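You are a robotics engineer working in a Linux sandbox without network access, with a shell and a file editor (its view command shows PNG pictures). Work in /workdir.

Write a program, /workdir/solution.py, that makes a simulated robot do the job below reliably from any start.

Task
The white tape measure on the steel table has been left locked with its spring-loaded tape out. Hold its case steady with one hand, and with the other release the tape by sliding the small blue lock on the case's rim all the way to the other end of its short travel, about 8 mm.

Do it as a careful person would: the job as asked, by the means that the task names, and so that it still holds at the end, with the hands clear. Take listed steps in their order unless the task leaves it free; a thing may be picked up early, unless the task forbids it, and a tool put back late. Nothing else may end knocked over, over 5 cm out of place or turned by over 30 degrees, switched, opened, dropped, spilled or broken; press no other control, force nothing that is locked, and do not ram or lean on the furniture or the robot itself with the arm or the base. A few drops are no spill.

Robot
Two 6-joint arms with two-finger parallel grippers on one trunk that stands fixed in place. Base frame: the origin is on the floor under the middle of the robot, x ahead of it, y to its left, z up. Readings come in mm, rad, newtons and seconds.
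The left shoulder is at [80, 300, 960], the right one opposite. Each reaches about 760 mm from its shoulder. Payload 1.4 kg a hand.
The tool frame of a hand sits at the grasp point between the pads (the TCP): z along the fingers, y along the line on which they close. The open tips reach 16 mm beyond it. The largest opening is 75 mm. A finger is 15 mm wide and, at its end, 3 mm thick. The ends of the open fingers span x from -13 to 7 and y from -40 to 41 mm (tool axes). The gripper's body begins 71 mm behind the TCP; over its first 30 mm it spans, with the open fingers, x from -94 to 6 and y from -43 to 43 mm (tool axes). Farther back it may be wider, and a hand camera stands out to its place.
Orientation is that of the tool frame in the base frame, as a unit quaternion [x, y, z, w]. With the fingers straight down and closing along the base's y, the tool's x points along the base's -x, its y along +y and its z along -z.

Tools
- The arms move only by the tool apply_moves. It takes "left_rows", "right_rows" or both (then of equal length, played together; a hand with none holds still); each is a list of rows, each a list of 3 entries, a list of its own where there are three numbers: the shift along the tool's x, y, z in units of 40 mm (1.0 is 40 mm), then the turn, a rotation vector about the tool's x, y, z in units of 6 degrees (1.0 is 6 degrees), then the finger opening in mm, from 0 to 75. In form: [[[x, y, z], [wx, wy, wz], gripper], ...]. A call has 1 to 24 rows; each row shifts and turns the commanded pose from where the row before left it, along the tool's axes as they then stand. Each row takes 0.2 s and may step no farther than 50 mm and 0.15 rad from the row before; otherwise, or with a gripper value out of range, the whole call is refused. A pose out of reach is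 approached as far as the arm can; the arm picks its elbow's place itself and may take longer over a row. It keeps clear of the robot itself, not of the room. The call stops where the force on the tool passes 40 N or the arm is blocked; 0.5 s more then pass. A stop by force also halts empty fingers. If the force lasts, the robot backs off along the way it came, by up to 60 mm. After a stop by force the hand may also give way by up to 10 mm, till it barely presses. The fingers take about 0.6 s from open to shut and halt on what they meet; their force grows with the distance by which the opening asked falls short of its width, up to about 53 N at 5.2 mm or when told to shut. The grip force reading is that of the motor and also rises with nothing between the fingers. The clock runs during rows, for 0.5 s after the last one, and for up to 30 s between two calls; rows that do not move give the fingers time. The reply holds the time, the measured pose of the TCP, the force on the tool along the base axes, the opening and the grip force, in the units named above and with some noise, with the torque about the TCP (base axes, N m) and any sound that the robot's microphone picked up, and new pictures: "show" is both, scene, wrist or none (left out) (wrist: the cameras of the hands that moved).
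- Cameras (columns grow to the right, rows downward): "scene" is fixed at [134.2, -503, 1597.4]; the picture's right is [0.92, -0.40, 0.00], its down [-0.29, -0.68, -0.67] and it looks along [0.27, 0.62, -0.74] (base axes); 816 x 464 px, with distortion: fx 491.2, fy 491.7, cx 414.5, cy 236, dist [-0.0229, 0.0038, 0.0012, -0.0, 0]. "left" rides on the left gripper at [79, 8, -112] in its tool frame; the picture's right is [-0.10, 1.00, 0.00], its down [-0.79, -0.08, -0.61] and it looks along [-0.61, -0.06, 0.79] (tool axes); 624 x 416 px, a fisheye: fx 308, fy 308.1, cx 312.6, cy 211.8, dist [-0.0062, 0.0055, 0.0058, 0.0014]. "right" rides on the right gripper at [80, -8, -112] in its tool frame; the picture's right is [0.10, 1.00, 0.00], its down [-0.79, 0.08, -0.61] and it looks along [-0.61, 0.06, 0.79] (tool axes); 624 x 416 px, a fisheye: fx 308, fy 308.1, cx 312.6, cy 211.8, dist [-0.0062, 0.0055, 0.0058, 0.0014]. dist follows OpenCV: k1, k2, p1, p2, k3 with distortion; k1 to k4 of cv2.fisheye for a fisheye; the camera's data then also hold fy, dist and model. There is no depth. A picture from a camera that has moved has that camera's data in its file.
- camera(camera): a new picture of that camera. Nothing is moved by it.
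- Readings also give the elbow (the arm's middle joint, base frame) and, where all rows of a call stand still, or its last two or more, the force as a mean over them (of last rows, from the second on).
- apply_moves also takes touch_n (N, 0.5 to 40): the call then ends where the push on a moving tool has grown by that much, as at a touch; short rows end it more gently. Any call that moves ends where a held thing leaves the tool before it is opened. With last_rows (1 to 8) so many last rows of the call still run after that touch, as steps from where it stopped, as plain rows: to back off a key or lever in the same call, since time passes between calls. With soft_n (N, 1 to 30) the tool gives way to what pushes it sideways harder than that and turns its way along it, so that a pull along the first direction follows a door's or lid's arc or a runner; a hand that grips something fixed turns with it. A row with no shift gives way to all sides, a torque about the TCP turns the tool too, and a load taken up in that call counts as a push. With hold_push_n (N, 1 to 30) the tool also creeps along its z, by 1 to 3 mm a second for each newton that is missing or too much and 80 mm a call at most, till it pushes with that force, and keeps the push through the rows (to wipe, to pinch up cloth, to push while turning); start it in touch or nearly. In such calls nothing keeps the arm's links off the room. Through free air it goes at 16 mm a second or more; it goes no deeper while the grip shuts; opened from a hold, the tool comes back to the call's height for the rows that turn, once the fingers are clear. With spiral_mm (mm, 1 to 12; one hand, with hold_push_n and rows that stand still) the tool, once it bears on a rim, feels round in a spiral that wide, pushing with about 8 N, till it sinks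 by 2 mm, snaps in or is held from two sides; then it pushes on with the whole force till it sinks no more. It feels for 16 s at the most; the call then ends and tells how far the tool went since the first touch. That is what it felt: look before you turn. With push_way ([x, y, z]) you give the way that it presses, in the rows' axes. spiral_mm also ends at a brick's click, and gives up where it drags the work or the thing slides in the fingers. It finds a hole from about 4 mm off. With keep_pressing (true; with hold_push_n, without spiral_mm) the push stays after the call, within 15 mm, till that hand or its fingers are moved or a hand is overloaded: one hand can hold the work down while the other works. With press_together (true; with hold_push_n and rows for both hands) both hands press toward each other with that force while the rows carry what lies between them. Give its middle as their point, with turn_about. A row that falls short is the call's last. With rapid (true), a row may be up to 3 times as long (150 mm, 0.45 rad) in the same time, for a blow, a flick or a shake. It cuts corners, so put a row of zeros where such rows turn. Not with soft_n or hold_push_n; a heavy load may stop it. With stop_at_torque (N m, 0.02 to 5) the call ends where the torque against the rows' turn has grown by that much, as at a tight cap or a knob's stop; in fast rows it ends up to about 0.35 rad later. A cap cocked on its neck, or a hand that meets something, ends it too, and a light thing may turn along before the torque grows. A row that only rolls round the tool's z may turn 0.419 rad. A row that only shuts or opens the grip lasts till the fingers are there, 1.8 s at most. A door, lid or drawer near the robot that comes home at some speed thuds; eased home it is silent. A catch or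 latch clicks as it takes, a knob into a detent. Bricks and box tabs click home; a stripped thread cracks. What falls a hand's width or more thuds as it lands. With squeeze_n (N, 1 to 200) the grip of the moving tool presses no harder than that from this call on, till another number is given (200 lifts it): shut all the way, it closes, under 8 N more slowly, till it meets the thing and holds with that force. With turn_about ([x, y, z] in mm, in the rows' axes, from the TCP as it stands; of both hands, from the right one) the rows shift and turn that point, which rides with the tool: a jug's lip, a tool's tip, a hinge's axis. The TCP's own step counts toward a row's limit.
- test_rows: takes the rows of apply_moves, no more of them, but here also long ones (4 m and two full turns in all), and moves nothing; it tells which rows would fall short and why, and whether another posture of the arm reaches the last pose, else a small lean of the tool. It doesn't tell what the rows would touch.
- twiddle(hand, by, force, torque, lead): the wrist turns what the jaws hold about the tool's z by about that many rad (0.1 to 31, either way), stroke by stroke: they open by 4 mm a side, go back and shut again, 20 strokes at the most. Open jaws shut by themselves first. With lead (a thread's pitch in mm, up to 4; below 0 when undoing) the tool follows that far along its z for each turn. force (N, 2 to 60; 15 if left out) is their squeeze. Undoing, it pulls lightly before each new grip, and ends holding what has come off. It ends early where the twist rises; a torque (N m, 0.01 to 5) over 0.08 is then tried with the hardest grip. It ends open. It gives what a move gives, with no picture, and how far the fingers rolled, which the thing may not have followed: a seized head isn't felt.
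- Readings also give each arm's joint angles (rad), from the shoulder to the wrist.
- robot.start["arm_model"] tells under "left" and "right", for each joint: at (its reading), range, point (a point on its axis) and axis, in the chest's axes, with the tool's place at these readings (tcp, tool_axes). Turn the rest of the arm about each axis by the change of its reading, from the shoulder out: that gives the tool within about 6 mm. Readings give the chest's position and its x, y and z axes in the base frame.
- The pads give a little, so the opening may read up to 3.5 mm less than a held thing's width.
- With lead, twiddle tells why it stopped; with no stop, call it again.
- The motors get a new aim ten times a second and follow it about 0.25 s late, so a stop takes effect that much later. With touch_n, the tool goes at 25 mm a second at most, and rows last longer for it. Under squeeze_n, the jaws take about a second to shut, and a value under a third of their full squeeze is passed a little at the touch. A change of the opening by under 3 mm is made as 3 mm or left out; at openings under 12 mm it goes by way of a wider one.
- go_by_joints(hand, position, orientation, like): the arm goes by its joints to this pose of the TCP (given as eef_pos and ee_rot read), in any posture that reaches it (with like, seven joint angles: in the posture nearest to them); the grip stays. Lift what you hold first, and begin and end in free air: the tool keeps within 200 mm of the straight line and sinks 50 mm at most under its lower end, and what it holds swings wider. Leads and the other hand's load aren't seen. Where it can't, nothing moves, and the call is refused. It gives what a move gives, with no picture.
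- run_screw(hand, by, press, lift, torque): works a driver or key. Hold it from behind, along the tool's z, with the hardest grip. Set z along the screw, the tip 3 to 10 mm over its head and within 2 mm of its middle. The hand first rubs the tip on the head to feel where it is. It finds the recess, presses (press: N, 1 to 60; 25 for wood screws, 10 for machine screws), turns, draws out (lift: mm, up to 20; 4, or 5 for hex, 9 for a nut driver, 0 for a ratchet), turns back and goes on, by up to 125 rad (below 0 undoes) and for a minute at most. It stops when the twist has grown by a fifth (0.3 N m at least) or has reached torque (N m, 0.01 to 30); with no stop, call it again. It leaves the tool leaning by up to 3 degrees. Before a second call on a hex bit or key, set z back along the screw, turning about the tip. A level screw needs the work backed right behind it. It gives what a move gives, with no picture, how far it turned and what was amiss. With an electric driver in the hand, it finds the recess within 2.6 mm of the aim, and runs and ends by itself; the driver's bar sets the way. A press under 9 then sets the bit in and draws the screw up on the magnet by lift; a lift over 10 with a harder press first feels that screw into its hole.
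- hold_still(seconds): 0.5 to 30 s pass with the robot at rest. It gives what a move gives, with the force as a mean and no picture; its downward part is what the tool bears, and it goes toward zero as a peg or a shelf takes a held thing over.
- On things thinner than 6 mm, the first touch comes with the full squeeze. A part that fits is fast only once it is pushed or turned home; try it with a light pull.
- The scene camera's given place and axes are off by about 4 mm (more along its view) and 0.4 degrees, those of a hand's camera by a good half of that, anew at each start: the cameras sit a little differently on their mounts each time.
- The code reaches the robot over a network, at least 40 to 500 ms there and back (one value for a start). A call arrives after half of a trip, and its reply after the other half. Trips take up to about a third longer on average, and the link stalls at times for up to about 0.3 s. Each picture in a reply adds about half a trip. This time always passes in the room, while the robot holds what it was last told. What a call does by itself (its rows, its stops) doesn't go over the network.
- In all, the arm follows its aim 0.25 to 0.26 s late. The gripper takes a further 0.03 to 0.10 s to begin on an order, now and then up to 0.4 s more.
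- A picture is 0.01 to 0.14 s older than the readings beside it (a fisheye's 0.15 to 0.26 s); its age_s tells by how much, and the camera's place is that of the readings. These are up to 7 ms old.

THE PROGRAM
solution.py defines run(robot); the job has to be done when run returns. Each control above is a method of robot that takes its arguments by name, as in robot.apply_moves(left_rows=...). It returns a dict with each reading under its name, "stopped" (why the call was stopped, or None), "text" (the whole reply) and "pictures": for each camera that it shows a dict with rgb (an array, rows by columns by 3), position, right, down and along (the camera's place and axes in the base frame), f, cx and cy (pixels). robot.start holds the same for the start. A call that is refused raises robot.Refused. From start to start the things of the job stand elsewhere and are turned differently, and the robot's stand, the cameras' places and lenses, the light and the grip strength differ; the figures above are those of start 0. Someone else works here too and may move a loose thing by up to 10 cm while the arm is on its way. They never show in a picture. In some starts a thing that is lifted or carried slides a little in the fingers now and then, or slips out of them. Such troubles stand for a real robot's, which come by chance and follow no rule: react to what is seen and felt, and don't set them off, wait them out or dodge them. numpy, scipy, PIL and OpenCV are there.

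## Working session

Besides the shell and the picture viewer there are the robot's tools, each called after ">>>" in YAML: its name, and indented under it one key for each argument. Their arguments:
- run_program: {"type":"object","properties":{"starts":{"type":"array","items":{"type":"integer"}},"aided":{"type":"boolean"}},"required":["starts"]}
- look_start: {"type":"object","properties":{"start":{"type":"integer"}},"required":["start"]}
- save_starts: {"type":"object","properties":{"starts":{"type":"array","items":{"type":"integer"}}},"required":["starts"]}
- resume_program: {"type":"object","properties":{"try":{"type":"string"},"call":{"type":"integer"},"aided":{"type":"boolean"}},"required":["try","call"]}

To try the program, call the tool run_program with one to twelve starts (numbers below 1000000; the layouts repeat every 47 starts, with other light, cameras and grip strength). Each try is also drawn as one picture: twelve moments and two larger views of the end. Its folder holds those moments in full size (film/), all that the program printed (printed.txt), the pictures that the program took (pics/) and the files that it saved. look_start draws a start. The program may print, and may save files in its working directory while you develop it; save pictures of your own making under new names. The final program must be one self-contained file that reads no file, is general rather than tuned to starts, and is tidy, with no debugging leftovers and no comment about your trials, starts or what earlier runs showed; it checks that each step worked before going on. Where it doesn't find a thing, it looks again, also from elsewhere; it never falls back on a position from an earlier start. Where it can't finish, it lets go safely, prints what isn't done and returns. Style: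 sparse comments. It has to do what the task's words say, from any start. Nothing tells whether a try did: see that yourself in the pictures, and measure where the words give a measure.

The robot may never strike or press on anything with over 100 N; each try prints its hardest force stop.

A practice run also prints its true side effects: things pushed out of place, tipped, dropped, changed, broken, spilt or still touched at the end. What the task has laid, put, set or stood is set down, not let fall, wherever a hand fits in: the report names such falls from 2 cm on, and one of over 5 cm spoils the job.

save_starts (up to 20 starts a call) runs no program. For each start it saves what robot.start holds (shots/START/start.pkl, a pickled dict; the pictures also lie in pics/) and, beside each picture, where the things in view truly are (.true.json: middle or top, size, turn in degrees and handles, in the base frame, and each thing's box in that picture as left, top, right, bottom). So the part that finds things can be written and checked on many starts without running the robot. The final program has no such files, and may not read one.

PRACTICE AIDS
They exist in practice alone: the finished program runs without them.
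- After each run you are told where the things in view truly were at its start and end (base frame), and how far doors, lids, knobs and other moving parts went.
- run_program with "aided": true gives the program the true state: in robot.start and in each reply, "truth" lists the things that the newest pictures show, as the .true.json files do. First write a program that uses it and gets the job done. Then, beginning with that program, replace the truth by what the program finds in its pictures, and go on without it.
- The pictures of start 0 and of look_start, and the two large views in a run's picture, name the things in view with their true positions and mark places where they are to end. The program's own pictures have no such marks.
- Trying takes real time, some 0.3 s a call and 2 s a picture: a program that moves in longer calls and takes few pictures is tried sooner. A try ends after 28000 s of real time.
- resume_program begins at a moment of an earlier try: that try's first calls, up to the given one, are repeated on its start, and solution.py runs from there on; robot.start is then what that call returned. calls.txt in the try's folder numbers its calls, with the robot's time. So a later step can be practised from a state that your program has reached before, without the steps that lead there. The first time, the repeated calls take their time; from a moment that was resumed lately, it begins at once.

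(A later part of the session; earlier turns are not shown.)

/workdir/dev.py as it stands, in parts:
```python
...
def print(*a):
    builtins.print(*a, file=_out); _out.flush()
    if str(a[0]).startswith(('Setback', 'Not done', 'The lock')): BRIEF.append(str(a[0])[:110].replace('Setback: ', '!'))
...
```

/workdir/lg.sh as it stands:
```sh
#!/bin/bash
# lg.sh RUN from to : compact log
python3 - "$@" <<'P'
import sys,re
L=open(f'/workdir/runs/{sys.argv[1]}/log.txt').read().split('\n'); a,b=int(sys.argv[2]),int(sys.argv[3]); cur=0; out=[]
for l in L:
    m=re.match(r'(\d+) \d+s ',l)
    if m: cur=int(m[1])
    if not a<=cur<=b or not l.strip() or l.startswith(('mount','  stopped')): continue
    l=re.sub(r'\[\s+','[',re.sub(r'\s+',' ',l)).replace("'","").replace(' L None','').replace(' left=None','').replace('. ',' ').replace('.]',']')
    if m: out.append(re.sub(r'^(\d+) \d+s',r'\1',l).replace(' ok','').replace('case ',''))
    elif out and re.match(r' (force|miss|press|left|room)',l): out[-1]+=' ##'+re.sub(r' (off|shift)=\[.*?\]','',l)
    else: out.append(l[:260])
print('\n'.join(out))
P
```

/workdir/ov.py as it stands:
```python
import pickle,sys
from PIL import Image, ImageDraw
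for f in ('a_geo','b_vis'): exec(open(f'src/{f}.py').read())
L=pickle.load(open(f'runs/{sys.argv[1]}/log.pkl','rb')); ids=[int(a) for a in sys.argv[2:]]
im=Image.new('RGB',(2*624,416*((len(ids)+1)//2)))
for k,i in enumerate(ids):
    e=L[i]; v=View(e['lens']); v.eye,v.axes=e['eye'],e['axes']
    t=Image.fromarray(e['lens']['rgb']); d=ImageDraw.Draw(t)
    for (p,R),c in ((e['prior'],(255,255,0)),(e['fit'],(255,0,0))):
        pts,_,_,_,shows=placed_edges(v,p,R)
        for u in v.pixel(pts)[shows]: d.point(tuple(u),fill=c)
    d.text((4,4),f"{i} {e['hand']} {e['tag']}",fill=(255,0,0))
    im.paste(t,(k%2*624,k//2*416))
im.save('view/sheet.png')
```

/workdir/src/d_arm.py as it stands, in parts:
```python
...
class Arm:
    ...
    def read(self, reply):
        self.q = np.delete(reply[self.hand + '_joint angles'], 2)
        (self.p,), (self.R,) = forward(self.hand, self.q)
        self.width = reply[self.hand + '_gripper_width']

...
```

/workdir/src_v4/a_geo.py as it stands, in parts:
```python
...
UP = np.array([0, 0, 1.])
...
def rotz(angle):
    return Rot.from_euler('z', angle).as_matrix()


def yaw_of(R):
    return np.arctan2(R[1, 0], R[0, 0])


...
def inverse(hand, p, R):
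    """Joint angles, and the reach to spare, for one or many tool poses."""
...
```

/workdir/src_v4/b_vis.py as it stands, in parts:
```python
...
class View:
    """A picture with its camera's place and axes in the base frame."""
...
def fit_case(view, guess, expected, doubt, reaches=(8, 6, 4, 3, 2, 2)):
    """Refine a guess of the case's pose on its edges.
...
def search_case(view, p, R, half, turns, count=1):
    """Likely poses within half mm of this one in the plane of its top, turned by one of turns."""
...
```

View /workdir/view/sheet.png

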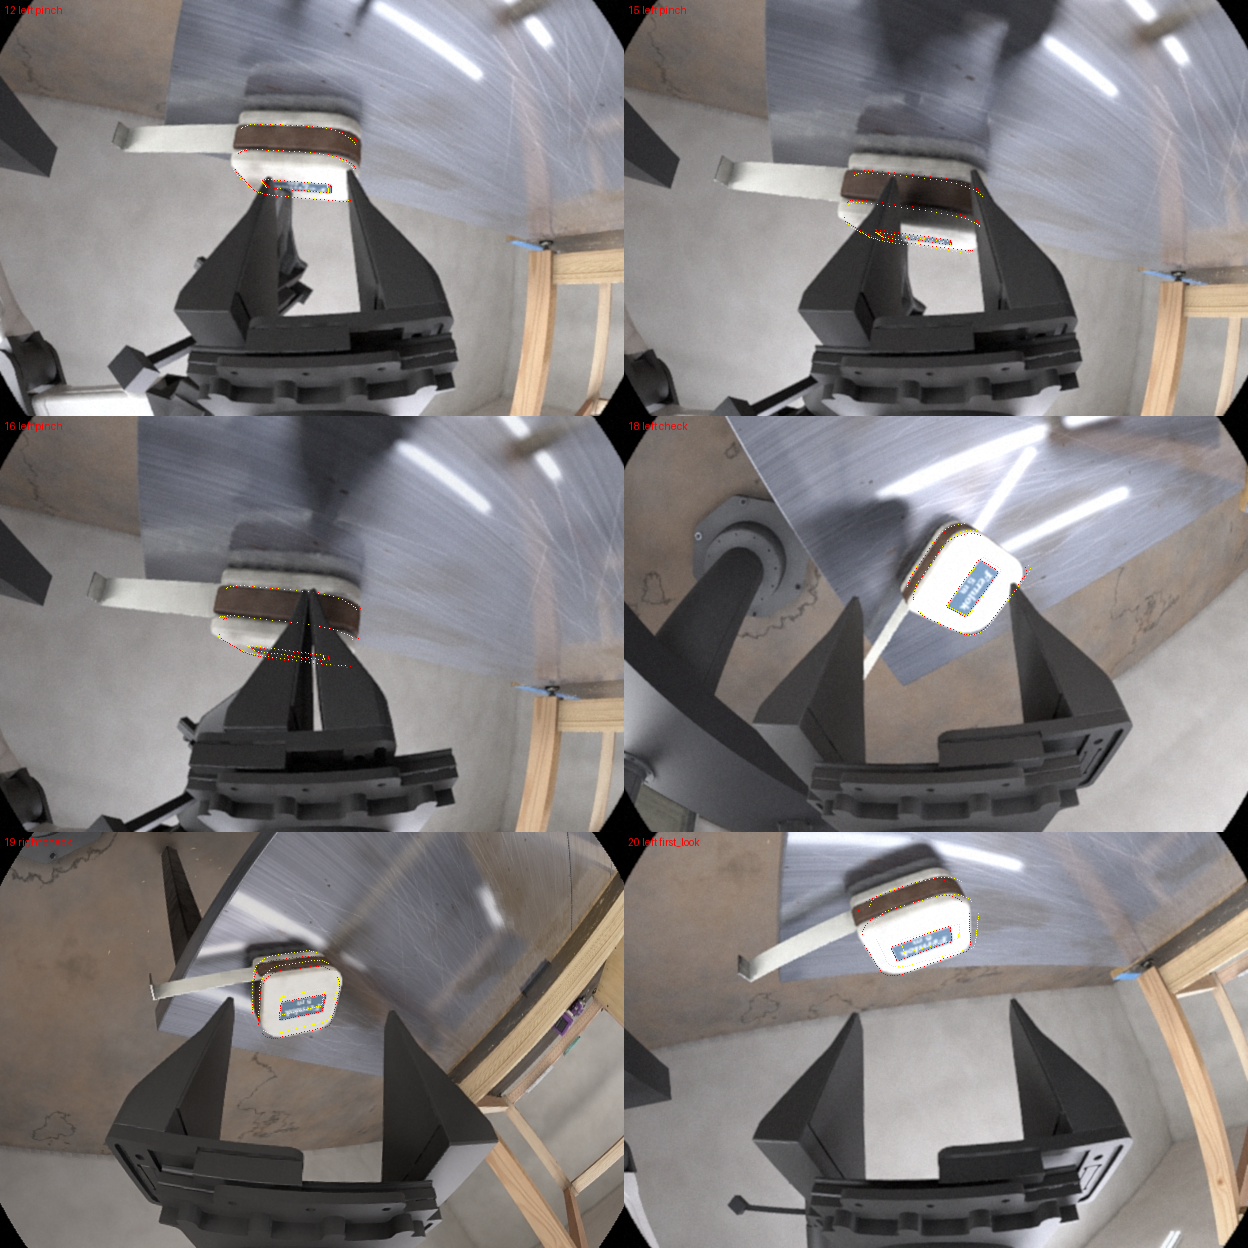

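```bash
cd /workdir && cat > t24.py <<'EOF'
import pickle,glob,sys,json
from multiprocessing import Pool
for f in ('a_geo','b_vis'): exec(open(f'src/{f}.py').read())
np.set_printoptions(precision=1,suppress=True,linewidth=200)
def scene(s):
    st=pickle.load(open(f'shots/{s}/start.pkl','rb')); v=View(st['pictures']['scene'])
    T=json.load(open(f'shots/{s}/pics/000_scene.true.json')); T=T if isinstance(T,list) else T.get('things',T)
    y=[x['yaw'] for x in T if x['name'].endswith('measure')][0]
    g=search_case(v,np.array([560,60,885.]),np.eye(3),350,np.radians(np.arange(0,360,6)))[0]
    F=[fit_case(v,SimpleNamespace(p=g.p,R=R),R,(.3,.3,10,.5),(3,2,2,1.5)) for R in (g.R,g.R@rotz(np.pi))]
    ok=abs((np.degrees(yaw_of(g.R))-y+180)%360-180)<20
    return '%d%s:%d/%d'%(s,'' if ok else '*FLIP',F[0].edges,F[1].edges)
def wrist(f):
    out=[]
    for e in pickle.load(open(f,'rb')):
        if e['tag']=='check' and e['ok']:
            v=View(e['lens']); v.eye,v.axes=e['eye'],e['axes']; p,R=e['fit']
            F=[fit_case(v,SimpleNamespace(p=p,R=Q),Q,(5,5,7,8)) for Q in (R,R@rotz(np.pi))]
            out.append('%d/%d'%(F[0].edges,F[1].edges))
    return f.split('/')[1]+' '+' '.join(out)
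with Pool(2) as P:
    print(*P.map(scene,range(60)))
    print(*P.map(wrist,sorted(glob.glob('runs/02[25]*/log.pkl'))),sep=' | ')
EOF
OMP_NUM_THREADS=1 python3 t24.py; for r in 56 48; do ./lg.sh 025_start$r 0 60 | grep -E "check|Setback|cost|nudge|FAIL" | cut -c1-230; done
```

```text
0:157/127 1:169/135 2:170/133 3:141/100 4:170/139 5:101/82 6:165/119 7:142/106 8:140/103 9:155/132 10:139/123 11:138/102 12:150/109 13:163/125 14:157/118 15:159/122 16:121/94 17:144/109 18:133/96 19:166/128 20:149/122 21:135/103 22:156/122 23:141/104 24:144/112 25:170/127 26:122/81 27:95/75 28:157/112 29:156/126 30:149/113 31:164/134 32:145/118 33:126/92 34:88/66 35:143/111 36:164/124 37:119/93 38:133/111 39:156/114 40:136/104 41:173/133 42:128/107 43:129/98 44:157/125 45:148/122 46:106/92 47:127/101 48:179/142 49:169/130 50:144/115 51:126/103 52:141/117 53:158/118 54:167/126 55*FLIP:106/138 56:144/114 57:149/114 58:174/135 59:95/75
022_start18 148/116 | 022_start30 125/90 121/92 | 022_start41 167/118 | 022_start46  | 022_start5 160/124 155/124 | 022_start7 100/84 | 025_start46 119/95 121/94 | 025_start47 139/100 | 025_start48 141/115 146/115 142/114 | 025_start49 134/97 | 025_start50 150/107 | 025_start51 119/90 | 025_start53 131/90 | 025_start55 109/156 130/171 106/158 129/172 | 025_start56 159/123 115/93 | 025_start57 153/111 | 025_start58 142/96 | 025_start59 141/109
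 cost=4.7
 cost=4.9
 hold left {room: 40.96, cost: 1.75, p: [-21.85, -5.91, 32.48], q: [0.22, 0.96, 0.99, 0.51, 1.02, 1.06], foot: [-6.0, 3.0, 16.0], press: 10.96, point: [-20.0, 6.0, 20.0], opening: 0.0} z [0.48 0.6 -0.63] x [0.78 -0.62 0 ]
 slide right {cost: 3.18, p: [31.82, 45.96, 7.87], q: [0.25, 1.24, 0.81, 0.18, 0.88, 1.01], opening: 33.69, overlap: 3.59, lift: 0.0} z [-0.88 0.25 -0.39] x [-0.23 -0.97 -0.1 ]
 slide right {cost: 3.95, p: [31.06, 46.08, 8.86], q: [0.27, 1.21, 0.77, 0.22, 0.97, 0.99], opening: 34.56, overlap: 2.7, lift: 0.0} z [-0.84 0.31 -0.44] x [-0.27 -0.95 -0.14] ## room=41.0
32 r check 158 56 [612.6 22.2 872.7] -99.1 tilt [2 5.3] tip [57.5 0.2 112.9] F [6 -6 -4] | [610.0, 34.0] -103.0 lock 0.0
33 l check 113 58 [610 43.2 869.6] -103.4 tilt [4 -2.4] tip [-6.5 -36.6 121.2] F [-1 -4 -2] | [610.0, 34.0] -103.0 lock 0.0
Setback: the lock cant be seen.
 cost=8.0
 cost=8.6
 nudge right {cost: 0.63, p: [57.78, 33.22, 15.57], normal: [0.8, 0.6, 0.0]} z [-0.52 0.4 -0.75] x [-0.81 -0.5 0.3 ]
40 r nudge 115 58 [609.7 29.7 869.7] -99.6 tilt [2.5 4.2] tip [52.7 44.3 36.2] F [-0 1 1] | [610.0, 34.0] -103.0 lock 0.0
41 r nudge 88 50 [611.1 31.9 870 ] -99.4 tilt [2.2 4 ] tip [52 39.9 6.1] F [-0 -1 2] | [610.0, 34.0] -103.0 lock 0.0
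42 r nudge 114 59 [610 34.4 870.3] -99.2 tilt [2.1 4 ] tip [44.9 36.4 5.9] F [-0 2 -0] | [610.0, 34.0] -103.0 lock 0.0
43 r nudge 124 59 [610.2 34.4 870.6] -99.1 tilt [2 4] tip [40.2 33 6.1] F [-2 4 1] | [610.0, 34.0] -103.0 lock 0.0
44 r nudge 124 60 [609.8 35.5 870.7] -98.9 tilt [2 4] tip [39.6 33.6 3.9] F [-1 7 1] | [610.0, 34.0] -103.0 lock 0.0
45 r nudge 127 60 [607.8 39.8 870.6] -98.3 tilt [2.1 4 ] tip [39.2 34 2.6] F [-1 6 -0] | [608.0, 38.0] -102.0 lock 0.0
46 r nudge 120 59 [603.8 45.2 870.1] -98.0 tilt [2.1 4.2] tip [39.1 34.1 1.5] F [-2 7 0] | [605.0, 44.0] -102.0 lock 0.0
47 r nudge 124 60 [601.4 50 870.5] -98.2 tilt [2 4.2] tip [39.5 33.6 0.2] F [1 1 -0] | [602.0, 49.0] -102.0 lock 0.0
48 r nudge 119 60 [598.4 55 870.3] -98.1 tilt [2.1 4.2] tip [39.3 33.8 0.1] F [0 1 -1] | [599.0, 53.0] -102.0 lock 0.0
49 r nudge 120 60 [595.7 59 869.4] -97.6 tilt [2.1 4.3] tip [39.1 34 -0.5] F [1 2 -2] | [596.0, 58.0] -102.0 lock 0.0
 cost=7.4
51 r first_look FAIL 19 0 [619.8 54.8 859.7] -96.1 tilt [1.6 9.7] tip [18.5 54.1 49.4] F [-3 6 -2] | [596.0, 59.0] -102.0 lock 0.0
Setback: the tape measure isnt where it was.
 cost=4.9
 cost=3.7
 hold left {room: 28.07, cost: 1.72, p: [-22.42, 8.97, 34.61], q: [0.52, 0.98, 0.85, 0.56, 1.3, 1.44], foot: [-6.0, 3.0, 16.0], press: 8.51, point: [-20.0, 18.0, 20.0], opening: 0.0} z [0.51 0.43 -0.75] x [0.73 -0.67 0.12]
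 slide right {cost: 1.87, p: [28.96, 46.27, 7.46], q: [0.02, 1.1, 0.89, 0.58, 0.53, 0.48], opening: 34.35, overlap: 4.47, lift: 0.0} z [-0.88 0.19 -0.44] x [-0.17 -0.98 -0.08]
 slide right {cost: 1.92, p: [28.96, 46.27, 7.46], q: [0.02, 1.11, 0.87, 0.59, 0.53, 0.48], opening: 34.35, overlap: 4.47, lift: 0.0} z [-0.88 0.19 -0.44] x [-0.17 -0.98 -0.08] ## room=28.9
Setback: the right hand doesnt settle where it should.
18 r check 144 60 [563.6 -99.1 892.4] -92.5 tilt [-2.2 -0.6] tip [23.9 1 75.2] F [-0 -0 1] | [561.0, -106.0] -94.0 lock 8.0
19 l check 149 60 [561.1 -117.4 900.6] -93.2 tilt [-1.9 2.4] tip [-50.4 -28.2 108.4] F [-2 -3 -0] L 7.75 | [561.0, -106.0] -94.0 lock 8.0
Setback: the lock is 8 mm short of its stop.
 cost=7.4
 cost=6.2
 hold left {room: 28.65, cost: 1.72, p: [-27.19, 9.37, 33.22], q: [0.45, 1.0, 0.98, 0.32, 0.99, 1.4], foot: [-6.0, 3.0, 16.0], press: 8.63, point: [-20.0, 18.0, 20.0], opening: 0.0} z [0.73 0.34 -0.59] x [0.57 -0.79 0.25]
 slide right {cost: 4.37, p: [26.19, 47.24, 8.88], q: [0.05, 1.06, 0.85, 0.68, 0.71, 0.44], opening: 36.27, overlap: 3.04, lift: 0.0} z [-0.79 0.23 -0.57] x [-0.18 -0.97 -0.13]
 slide right {cost: 4.39, p: [27.41, 46.9, 9.77], q: [0.05, 1.06, 0.85, 0.69, 0.71, 0.44], opening: 36.27, overlap: 3.03, lift: 0.0} z [-0.79 0.23 -0.57] x [-0.18 -0.97 -0.13] ## room=28.1
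48 r check 142 60 [563.9 -99.1 892.7] -91.8 tilt [-2.4 -0.4] tip [22.9 2.8 77 ] F [0 2 1] L -1.0 | [561.0, -106.0] -93.0 lock 0.0
```

```bash
cd /workdir && ./lg.sh 025_start56 50 52 | cut -c1-230;  python3 ov.py 025_start56 32 33 50 51; python3 - <<'EOF'
import pickle,numpy as np,glob
np.set_printoptions(precision=0,suppress=True)
import re
for f in sorted(glob.glob('/workdir/runs/02[25]*/log.pkl')):
    L=pickle.load(open(f,'rb')); T={int(m[1]):(m[2],m[3]) for m in re.finditer(r'^(\d+) \d+s .* L (\S+) \|.*?(lock \S+)?$',open(f[:-3]+'txt').read(),re.M)}
    print(f.split('/')[-2],*[(e['fit'][1].T@(e['eye']-e['fit'][0])).round().astype(int).tolist().__str__()+str(T[i]) for i,e in enumerate(L) if e['tag']=='check'])
EOF
```

```text
50 r first_look 164 52 [608.4 57.2 864.5] -100.8 tilt [-0.1 3.1] tip [102 -27.3 143.2] F [2 -5 -0] | [596.0, 59.0] -102.0 lock 0.0
51 r first_look FAIL 19 0 [619.8 54.8 859.7] -96.1 tilt [1.6 9.7] tip [18.5 54.1 49.4] F [-3 6 -2] | [596.0, 59.0] -102.0 lock 0.0
Setback: the tape measure isnt where it was.
Not done: the lock isnt known to be at the other end.
022_start18 [13, 177, 187]('0.0', 'lock 0.0')
022_start30 [72, 28, 218]('7.75', 'lock 8.0') [71, 31, 218]('-0.5', 'lock 0.0')
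022_start41 [242, 103, 178]('0.0', 'lock 0.0')
022_start46
022_start5 [158, 196, 204]('6.25', 'lock 5.9') [164, 188, 205]('0.0', 'lock 0.0')
022_start7 [-78, 43, 213]('0.0', 'lock 0.0')
025_start46 [45, 177, 253]('7.25', 'lock 7.1') [52, 181, 249]('-0.25', 'lock 0.0')
025_start47 [36, 171, 195]('0.0', 'lock 0.0')
025_start48 [82, 0, 209]('None', 'lock 8.0') [-139, -44, 235]('7.75', 'lock 8.0') [82, 2, 211]('-1.0', 'lock 0.0')
025_start49 [-99, 48, 266]('0.75', 'lock 0.0')
025_start50 [122, 163, 248]('0.0', 'lock 0.0')
025_start51 [41, 187, 186]('0.0', 'lock 0.0')
025_start53 [-41, 235, 217]('-0.5', 'lock 0.0')
025_start55 [37, 136, 221]('None', 'lock 8.0') [-116, 183, 213]('None', 'lock 8.0') [40, 134, 218]('None', 'lock 8.0') [-114, 184, 214]('None', 'lock 8.0')
025_start56 [145, -10, 240]('None', 'lock 0.0') [-79, -81, 243]('None', 'lock 0.0')
025_start57 [110, 201, 225]('0.25', 'lock 0.0')
025_start58 [2, 147, 195]('0.25', 'lock 0.0')
025_start59 [47, 155, 195]('0.0', 'lock 0.0')
```

View /workdir/view/sheet.png

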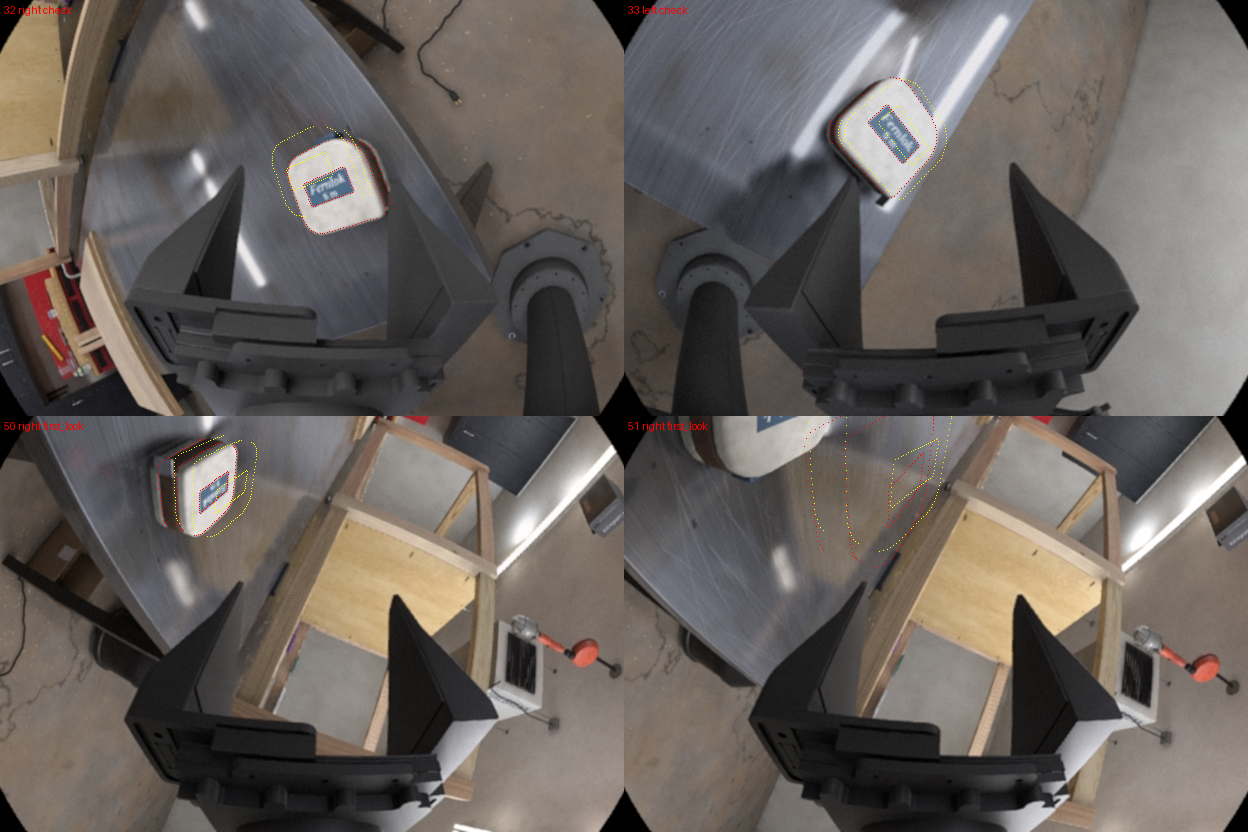

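```bash
cd /workdir && grep -n -A3 -B3 "^50 " runs/025_start56/log.txt | cut -c1-300; tail -n 12 runs/025_start56/calls.txt; python3 - <<'EOF'
import pickle,numpy as np
exec(open('/workdir/src/a_geo.py').read())
np.set_printoptions(precision=2,suppress=True,linewidth=200)
L=pickle.load(open('/workdir/runs/025_start56/log.pkl','rb'))
for i in (35,50,51):
    e=L[i]; print(i,e['hand'],inverse(e['hand'],e['p'],e['R']),e['p'],e['R'][:,2],e['eye'],e['lens']['position'],e['axes'][:,2],e['lens']['along'],e['lens'].get('age_s'))
EOF
ls runs/025_start56/pics | tail -n 6; ./lg.sh 025_start56 34 40 | cut -c1-200
```

```text
89-49 294s r nudge ok 120 60 case [595.7  59.  869.4] -97.6 tilt [2.1 4.3] tip [39.1 34.  -0.5] F [ 1.  2. -2.] L None | [596.0, 58.0] -102.0 lock 0.0
90-       way=54.0 shift=[-15.3  27.1  -0.5] turn=1.9
91-       cost=7.4
92:50 323s r first_look ok 164 52 case [608.4  57.2 864.5] -100.8 tilt [-0.1  3.1] tip [102.  -27.3 143.2] F [ 2. -5. -0.] L None | [596.0, 59.0] -102.0 lock 0.0
93-51 327s r first_look FAIL 19 0 case [619.8  54.8 859.7] -96.1 tilt [1.6 9.7] tip [18.5 54.1 49.4] F [-3.  6. -2.] L None | [596.0, 59.0] -102.0 lock 0.0
94-Setback: the tape measure isn't where it was.
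95-Not done: the lock isn't known to be at the other end.
263 311.4 s apply_moves
264 311.5 s test_rows
265 314.6 s apply_moves
266 314.7 s camera
267 315.2 s camera
268 318.6 s test_rows
269 323.0 s apply_moves
270 323.2 s camera
271 324.2 s test_rows
272 327.1 s apply_moves
273 327.3 s camera
274 327.8 s camera
35 right (array([[0.24, 1.23, 0.55, 0.29, 0.85, 0.99]]), array([6.3])) [669.84  -7.42 947.06] [ 0.48  0.8  -0.37] [543.09 -68.66 962.62] [546.8 -65.8 964. ] [ 0.91  0.39 -0.11] [ 0.91  0.39 -0.11] 0.227
50 right (array([[ 0.21,  0.58,  1.53, -0.09,  0.74,  1.  ]]), array([103.47])) [ 555.31  -43.59 1017.31] [ 0.44  0.85 -0.29] [ 432.45 -113.68 1023.56] [ 436.2 -110.7 1026.1] [ 0.89  0.46 -0.05] [ 0.89  0.46 -0.05] 0.228
51 right (array([[0.28, 1.38, 0.33, 0.45, 0.81, 0.98]]), array([0.5])) [651.89  18.28 921.82] [ 0.38  0.83 -0.4 ] [532.08 -53.01 946.5 ] [535.4 -49.2 944. ] [ 0.87  0.47 -0.18] [ 0.87  0.46 -0.18] 0.232
304_right.json
304_right.png
307_right.json
307_right.png
308_right.json
308_right.png
34 r first_look 166 53 [623 31.2 863.4] -102.2 tilt [0.2 3.3] tip [99.7 -33.9 147 ] F [2 -3 0] | [610.0, 34.0] -103.0 lock 0.0
35 r first_look 82 28 [610.4 28.7 842.1] -101.8 tilt [3.7 4.9] tip [18.9 65.9 100.8] F [-2 6 2] | [610.0, 34.0] -103.0 lock 0.0
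36 l first_look 143 51 [607.4 30.8 872.4] -103.9 tilt [3.6 0.3] tip [-50.2 -59.3 132.8] F [0 -5 -2] | [610.0, 34.0] -103.0 lock 0.0
37 l first_look 145 56 [612.4 33.7 876.4] -103.5 tilt [3.5 -0.4] tip [-10.7 10.9 86.6] F [1 -6 -2] | [610.0, 34.0] -103.0 lock 0.0
 cost=8.6
 after=5.5
 nudge right {cost: 0.63, p: [57.78, 33.22, 15.57], normal: [0.8, 0.6, 0.0]} z [-0.52 0.4 -0.75] x [-0.81 -0.5 0.3 ]
38 r first_look 135 57 [607.7 30.3 864.2] -99.1 tilt [1.5 4.1] tip [51.1 -33.4 97.3] F [6 -8 -1] | [610.0, 34.0] -103.0 lock 0.0
39 r first_look 124 57 [611.1 26.6 868.3] -99.8 tilt [2.1 4.4] tip [49.7 41.1 68.1] F [1 -2 -0] | [610.0, 34.0] -103.0 lock 0.0
40 r nudge 115 58 [609.7 29.7 869.7] -99.6 tilt [2.5 4.2] tip [52.7 44.3 36.2] F [-0 1 1] | [610.0, 34.0] -103.0 lock 0.0
```

```bash
cd /workdir && python3 - <<'EOF'
from PIL import Image
import json
im=Image.new('RGB',(1248,416))
for k,n in enumerate((307,308)):
    im.paste(Image.open(f'runs/025_start56/pics/{n}_right.png'),(624*k,0)); j=json.load(open(f'runs/025_start56/pics/{n}_right.json')); print(j['position'],j['along'],j.get('age_s'))
im.save('view/sheet.png')
EOF
./lg.sh 025_start56 0 20 | grep " r " | cut -c1-130
```

```text
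[535.4, -49.6, 940.8] [0.8649, 0.4644, -0.1903] 0.235
[535.4, -49.2, 944.0] [0.8664, 0.4647, -0.1829] 0.232
0 r first_look 172 55 [621.3 30.6 863.9] -104.4 tilt [0.2 3.3] tip [101 -28.3 146.9] F [2 -4 0] | [609.0, 33.0] -105.0 lock 8.0
1 r first_look 96 35 [612.3 29.5 848.9] -103.9 tilt [3 4.3] tip [19.4 60.7 97.2] F [-1 4 2] | [609.0, 33.0] -105.0 lock 8.0
10 r pinch 102 45 [622 33.9 868.9] -103.7 tilt [0.2 3.5] tip [26.3 51.5 50.1] F [-1 3 1] | [609.0, 33.0] -105.0 lock 8.0
11 r pinch 108 46 [622.5 31.1 868.1] -103.8 tilt [0.2 4 ] tip [17.5 57.8 66.8] F [-1 3 -2] | [609.0, 33.0] -105.0 lock 8.0
12 r pinch 112 46 [618.1 33.5 867.1] -103.1 tilt [0.9 3.5] tip [40.6 56.7 35.8] F [1 -1 -0] | [609.0, 33.0] -105.0 lock 8.0
13 r pinch 111 45 [618.5 33.9 867.3] -103.0 tilt [0.8 3.4] tip [39.1 49.7 32.9] F [4 -7 -1] | [609.0, 33.0] -105.0 lock 8.0 ## mis
14 r pinch 105 44 [618.1 35.8 867.8] -103.0 tilt [0.6 3.5] tip [38.6 51 11 ] F [4 -7 1] | [609.0, 33.0] -105.0 lock 8.0
15 r pinch 103 42 [618 35.9 867.6] -103.2 tilt [0.7 3.4] tip [37.3 49.7 10.6] F [3 -7 -0] | [609.0, 33.0] -105.0 lock 8.0 ## miss=
16 r pinch 101 35 [620.2 35.8 868.2] -103.3 tilt [0.6 3.6] tip [18.9 48.1 0.3] F [7 -13 0] | [609.0, 33.0] -105.0 lock 8.0
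17 r pinch 100 38 [620.2 36.2 869.6] -103.4 tilt [0.6 3.6] tip [17.7 50.6 -0.7] F [4 -6 0] | [609.0, 33.0] -105.0 lock 8.0
18 r pinch 107 43 [620.4 36.2 869.1] -103.5 tilt [0.6 3.6] tip [16.5 50.5 1.9] F [4 -5 0] | [609.0, 33.0] -105.0 lock 8.0 ## miss=
19 r pinch 101 38 [620.8 35.7 869.1] -103.4 tilt [0.5 3.7] tip [16.6 51.4 -0.5] F [2 -3 0] | [609.0, 33.0] -105.0 lock 8.0 ## miss
20 r slide 100 32 [620.3 37.2 869.5] -103.1 tilt [0.5 3.6] tip [16.7 51.4 -0.5] F [4 -6 -1] | [609.0, 33.0] -105.0 lock 7.9 ## for
```

View /workdir/view/sheet.png

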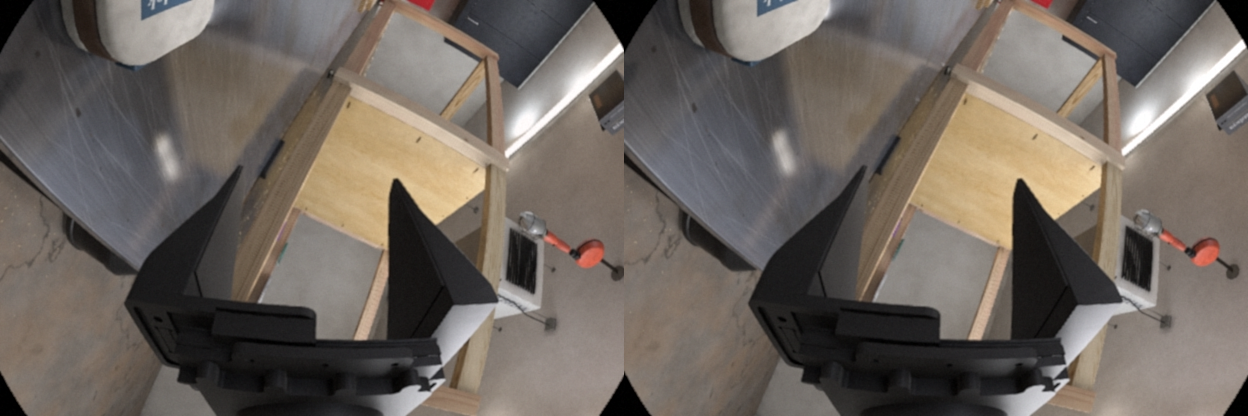

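```bash
cd /workdir && cat > t25.py <<'EOF'
import pickle,sys
for f in ('a_geo','b_vis'): exec(open(f'src/{f}.py').read())
np.set_printoptions(precision=2,suppress=True,linewidth=200)
L=pickle.load(open(f'runs/{sys.argv[1]}/log.pkl','rb'))
for i in [int(a) for a in sys.argv[2:]]:
    e=L[i]; T=[x for x in e['truth'] if x['name'].endswith('measure')][0]; tp,tR=np.array(T['centre']),rotz(np.radians(T['yaw']))
    p,R=e['fit']; n=''
    if not e['ok']:
        v=View(e['lens']); v.eye,v.axes=e['eye'],e['axes']; P,Q=e['prior']
        G=[(g,Q@Rot.from_rotvec(Q.T@[0,t,0],degrees=True).as_matrix()) for t in (0,5,10) for h in range(-90,-20,10) for g in search_case(v,P+h*UP,Q@Rot.from_rotvec(Q.T@[0,t,0],degrees=True).as_matrix(),50,np.radians([-4,0,4]),2)]
        f=max((fit_case(v,g,Q,(5,5,5,10)) for g,Q in G),key=lambda f:f.edges); p,R=f.p,f.R; n=(f.edges,f.label,p,np.degrees(R[:2,2]))
    q=inverse(e['hand'],e['p'],e['R'])[0][0]; M=tR@R.T
    qt=inverse(e['hand'],tp+M@(e['p']-p),M@e['R'])[0][0]
    print(i,e['hand'][0],e['tag'][:5],q,np.degrees(qt-q).round(1),n)
EOF
OMP_NUM_THREADS=1 python3 t25.py 025_start56 0 1 10 11 12 13 16 19 32 34 35 38 39 41 50 51; OMP_NUM_THREADS=1 python3 t25.py 022_start30 10 13 29 30;  OMP_NUM_THREADS=1 python3 t25.py 022_start5 0 1 16 17 27 32
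```

```text
0 r first [ 0.17  0.55  1.57 -0.12  0.76  1.02] [-0.7 -4.1  6.  -5.8 -1.3  4.3] 
1 r first [0.24 1.21 0.58 0.3  0.82 1.  ] [ -0.5 -10.1  16.5 -13.5  -1.1   4.6] 
10 r pinch [0.24 1.13 0.82 0.17 0.89 1.01] [ -0.4  -7.3  14.1 -10.7  -0.8   4.3] 
11 r pinch [0.26 1.12 0.74 0.24 0.97 0.99] [ -0.3  -7.9  15.3 -11.3  -1.1   4.6] 
12 r pinch [0.24 1.09 0.88 0.22 0.96 0.96] [ -0.4  -6.9  13.2 -10.5  -0.5   4.3] 
13 r pinch [0.24 1.08 0.9  0.2  0.94 0.97] [ -0.3  -6.9  13.1 -10.3  -0.3   4.3] 
16 r pinch [0.27 1.19 0.8  0.21 0.97 0.99] [ -0.3  -7.4  14.4 -10.9  -0.7   4.2] 
19 r pinch [0.27 1.22 0.74 0.25 0.98 0.99] [ -0.3  -8.   15.7 -11.7  -0.9   4.3] 
32 r check [ 0.59  0.81  0.84  0.89  1.77 -1.82] [ 0.9 -5.8 10.1 -7.9  0.4  5.8] 
34 r first [ 0.18  0.53  1.6  -0.16  0.79  1.02] [-0.6 -4.3  6.2 -5.8 -0.9  4.4] 
35 r first [0.24 1.23 0.55 0.29 0.85 0.99] [ -0.5 -10.7  16.9 -14.4  -1.1   5.1] 
38 r first [0.4  0.61 1.3  0.56 1.42 1.77] [ 0.3 -4.5  6.4 -5.7  0.4  5.2] 
39 r first [0.31 0.91 0.93 0.59 1.33 1.66] [  0.2  -6.8  12.7 -10.6  -0.1   5. ] 
41 r nudge [0.31 1.03 0.87 0.64 1.34 1.66] [  0.1  -7.   13.5 -11.   -0.3   4.8] 
50 r first [ 0.21  0.58  1.53 -0.09  0.74  1.  ] [-0.4 -4.6  6.8 -6.4 -0.5  4.7] 
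51 r first [0.28 1.38 0.33 0.45 0.81 0.98] [ -0.4 -16.6  21.5 -20.1  -0.7   5.3] (55, 13, array([571.41,  44.65, 800.89]), array([9.94, 6.81]))
10 r pinch [0.72 1.09 0.75 0.   1.67 1.45] [ -2.2   7.4 -11.7  10.9  -3.7  -1.7] 
13 r first [0.74 1.03 0.77 0.1  1.78 1.45] [ -2.2   6.9 -10.4  10.   -3.5  -1.8] 
29 r first [ 0.61  0.59  1.55 -0.18  1.34  1.44] [-2.4  4.7 -5.4  7.7 -3.3 -2. ] 
30 r first [ 0.65  0.93  1.05 -0.11  1.39  1.47] [-2.1  6.1 -9.1  9.9 -3.3 -1.7] 
0 r first [ 0.78  0.73  1.43 -0.29  1.84  1.66] [ 0.1  0.8  0.  -0.3  1.2 -2.6] 
1 r first [ 0.72  1.12  0.81 -0.06  1.77  1.68] [ 0.2  1.2 -1.2  0.9  1.4 -2.5] 
16 r first [ 0.76  0.64  1.52 -0.24  1.82  1.69] [ 0.3  0.7  0.   0.2  1.6 -2.4] 
17 r first [ 0.69  1.    1.02 -0.1   1.74  1.71] [ 0.6  0.8 -0.5  0.6  1.7 -2.4] 
27 r pinch [0.67 1.01 0.95 0.02 1.72 1.71] [ 0.2  0.7 -0.4  0.7  1.6 -2.3] 
32 r pinch [0.68 1.11 0.95 0.02 1.72 1.71] [ 0.2  0.8 -0.7  0.7  1.8 -2.2] 
```

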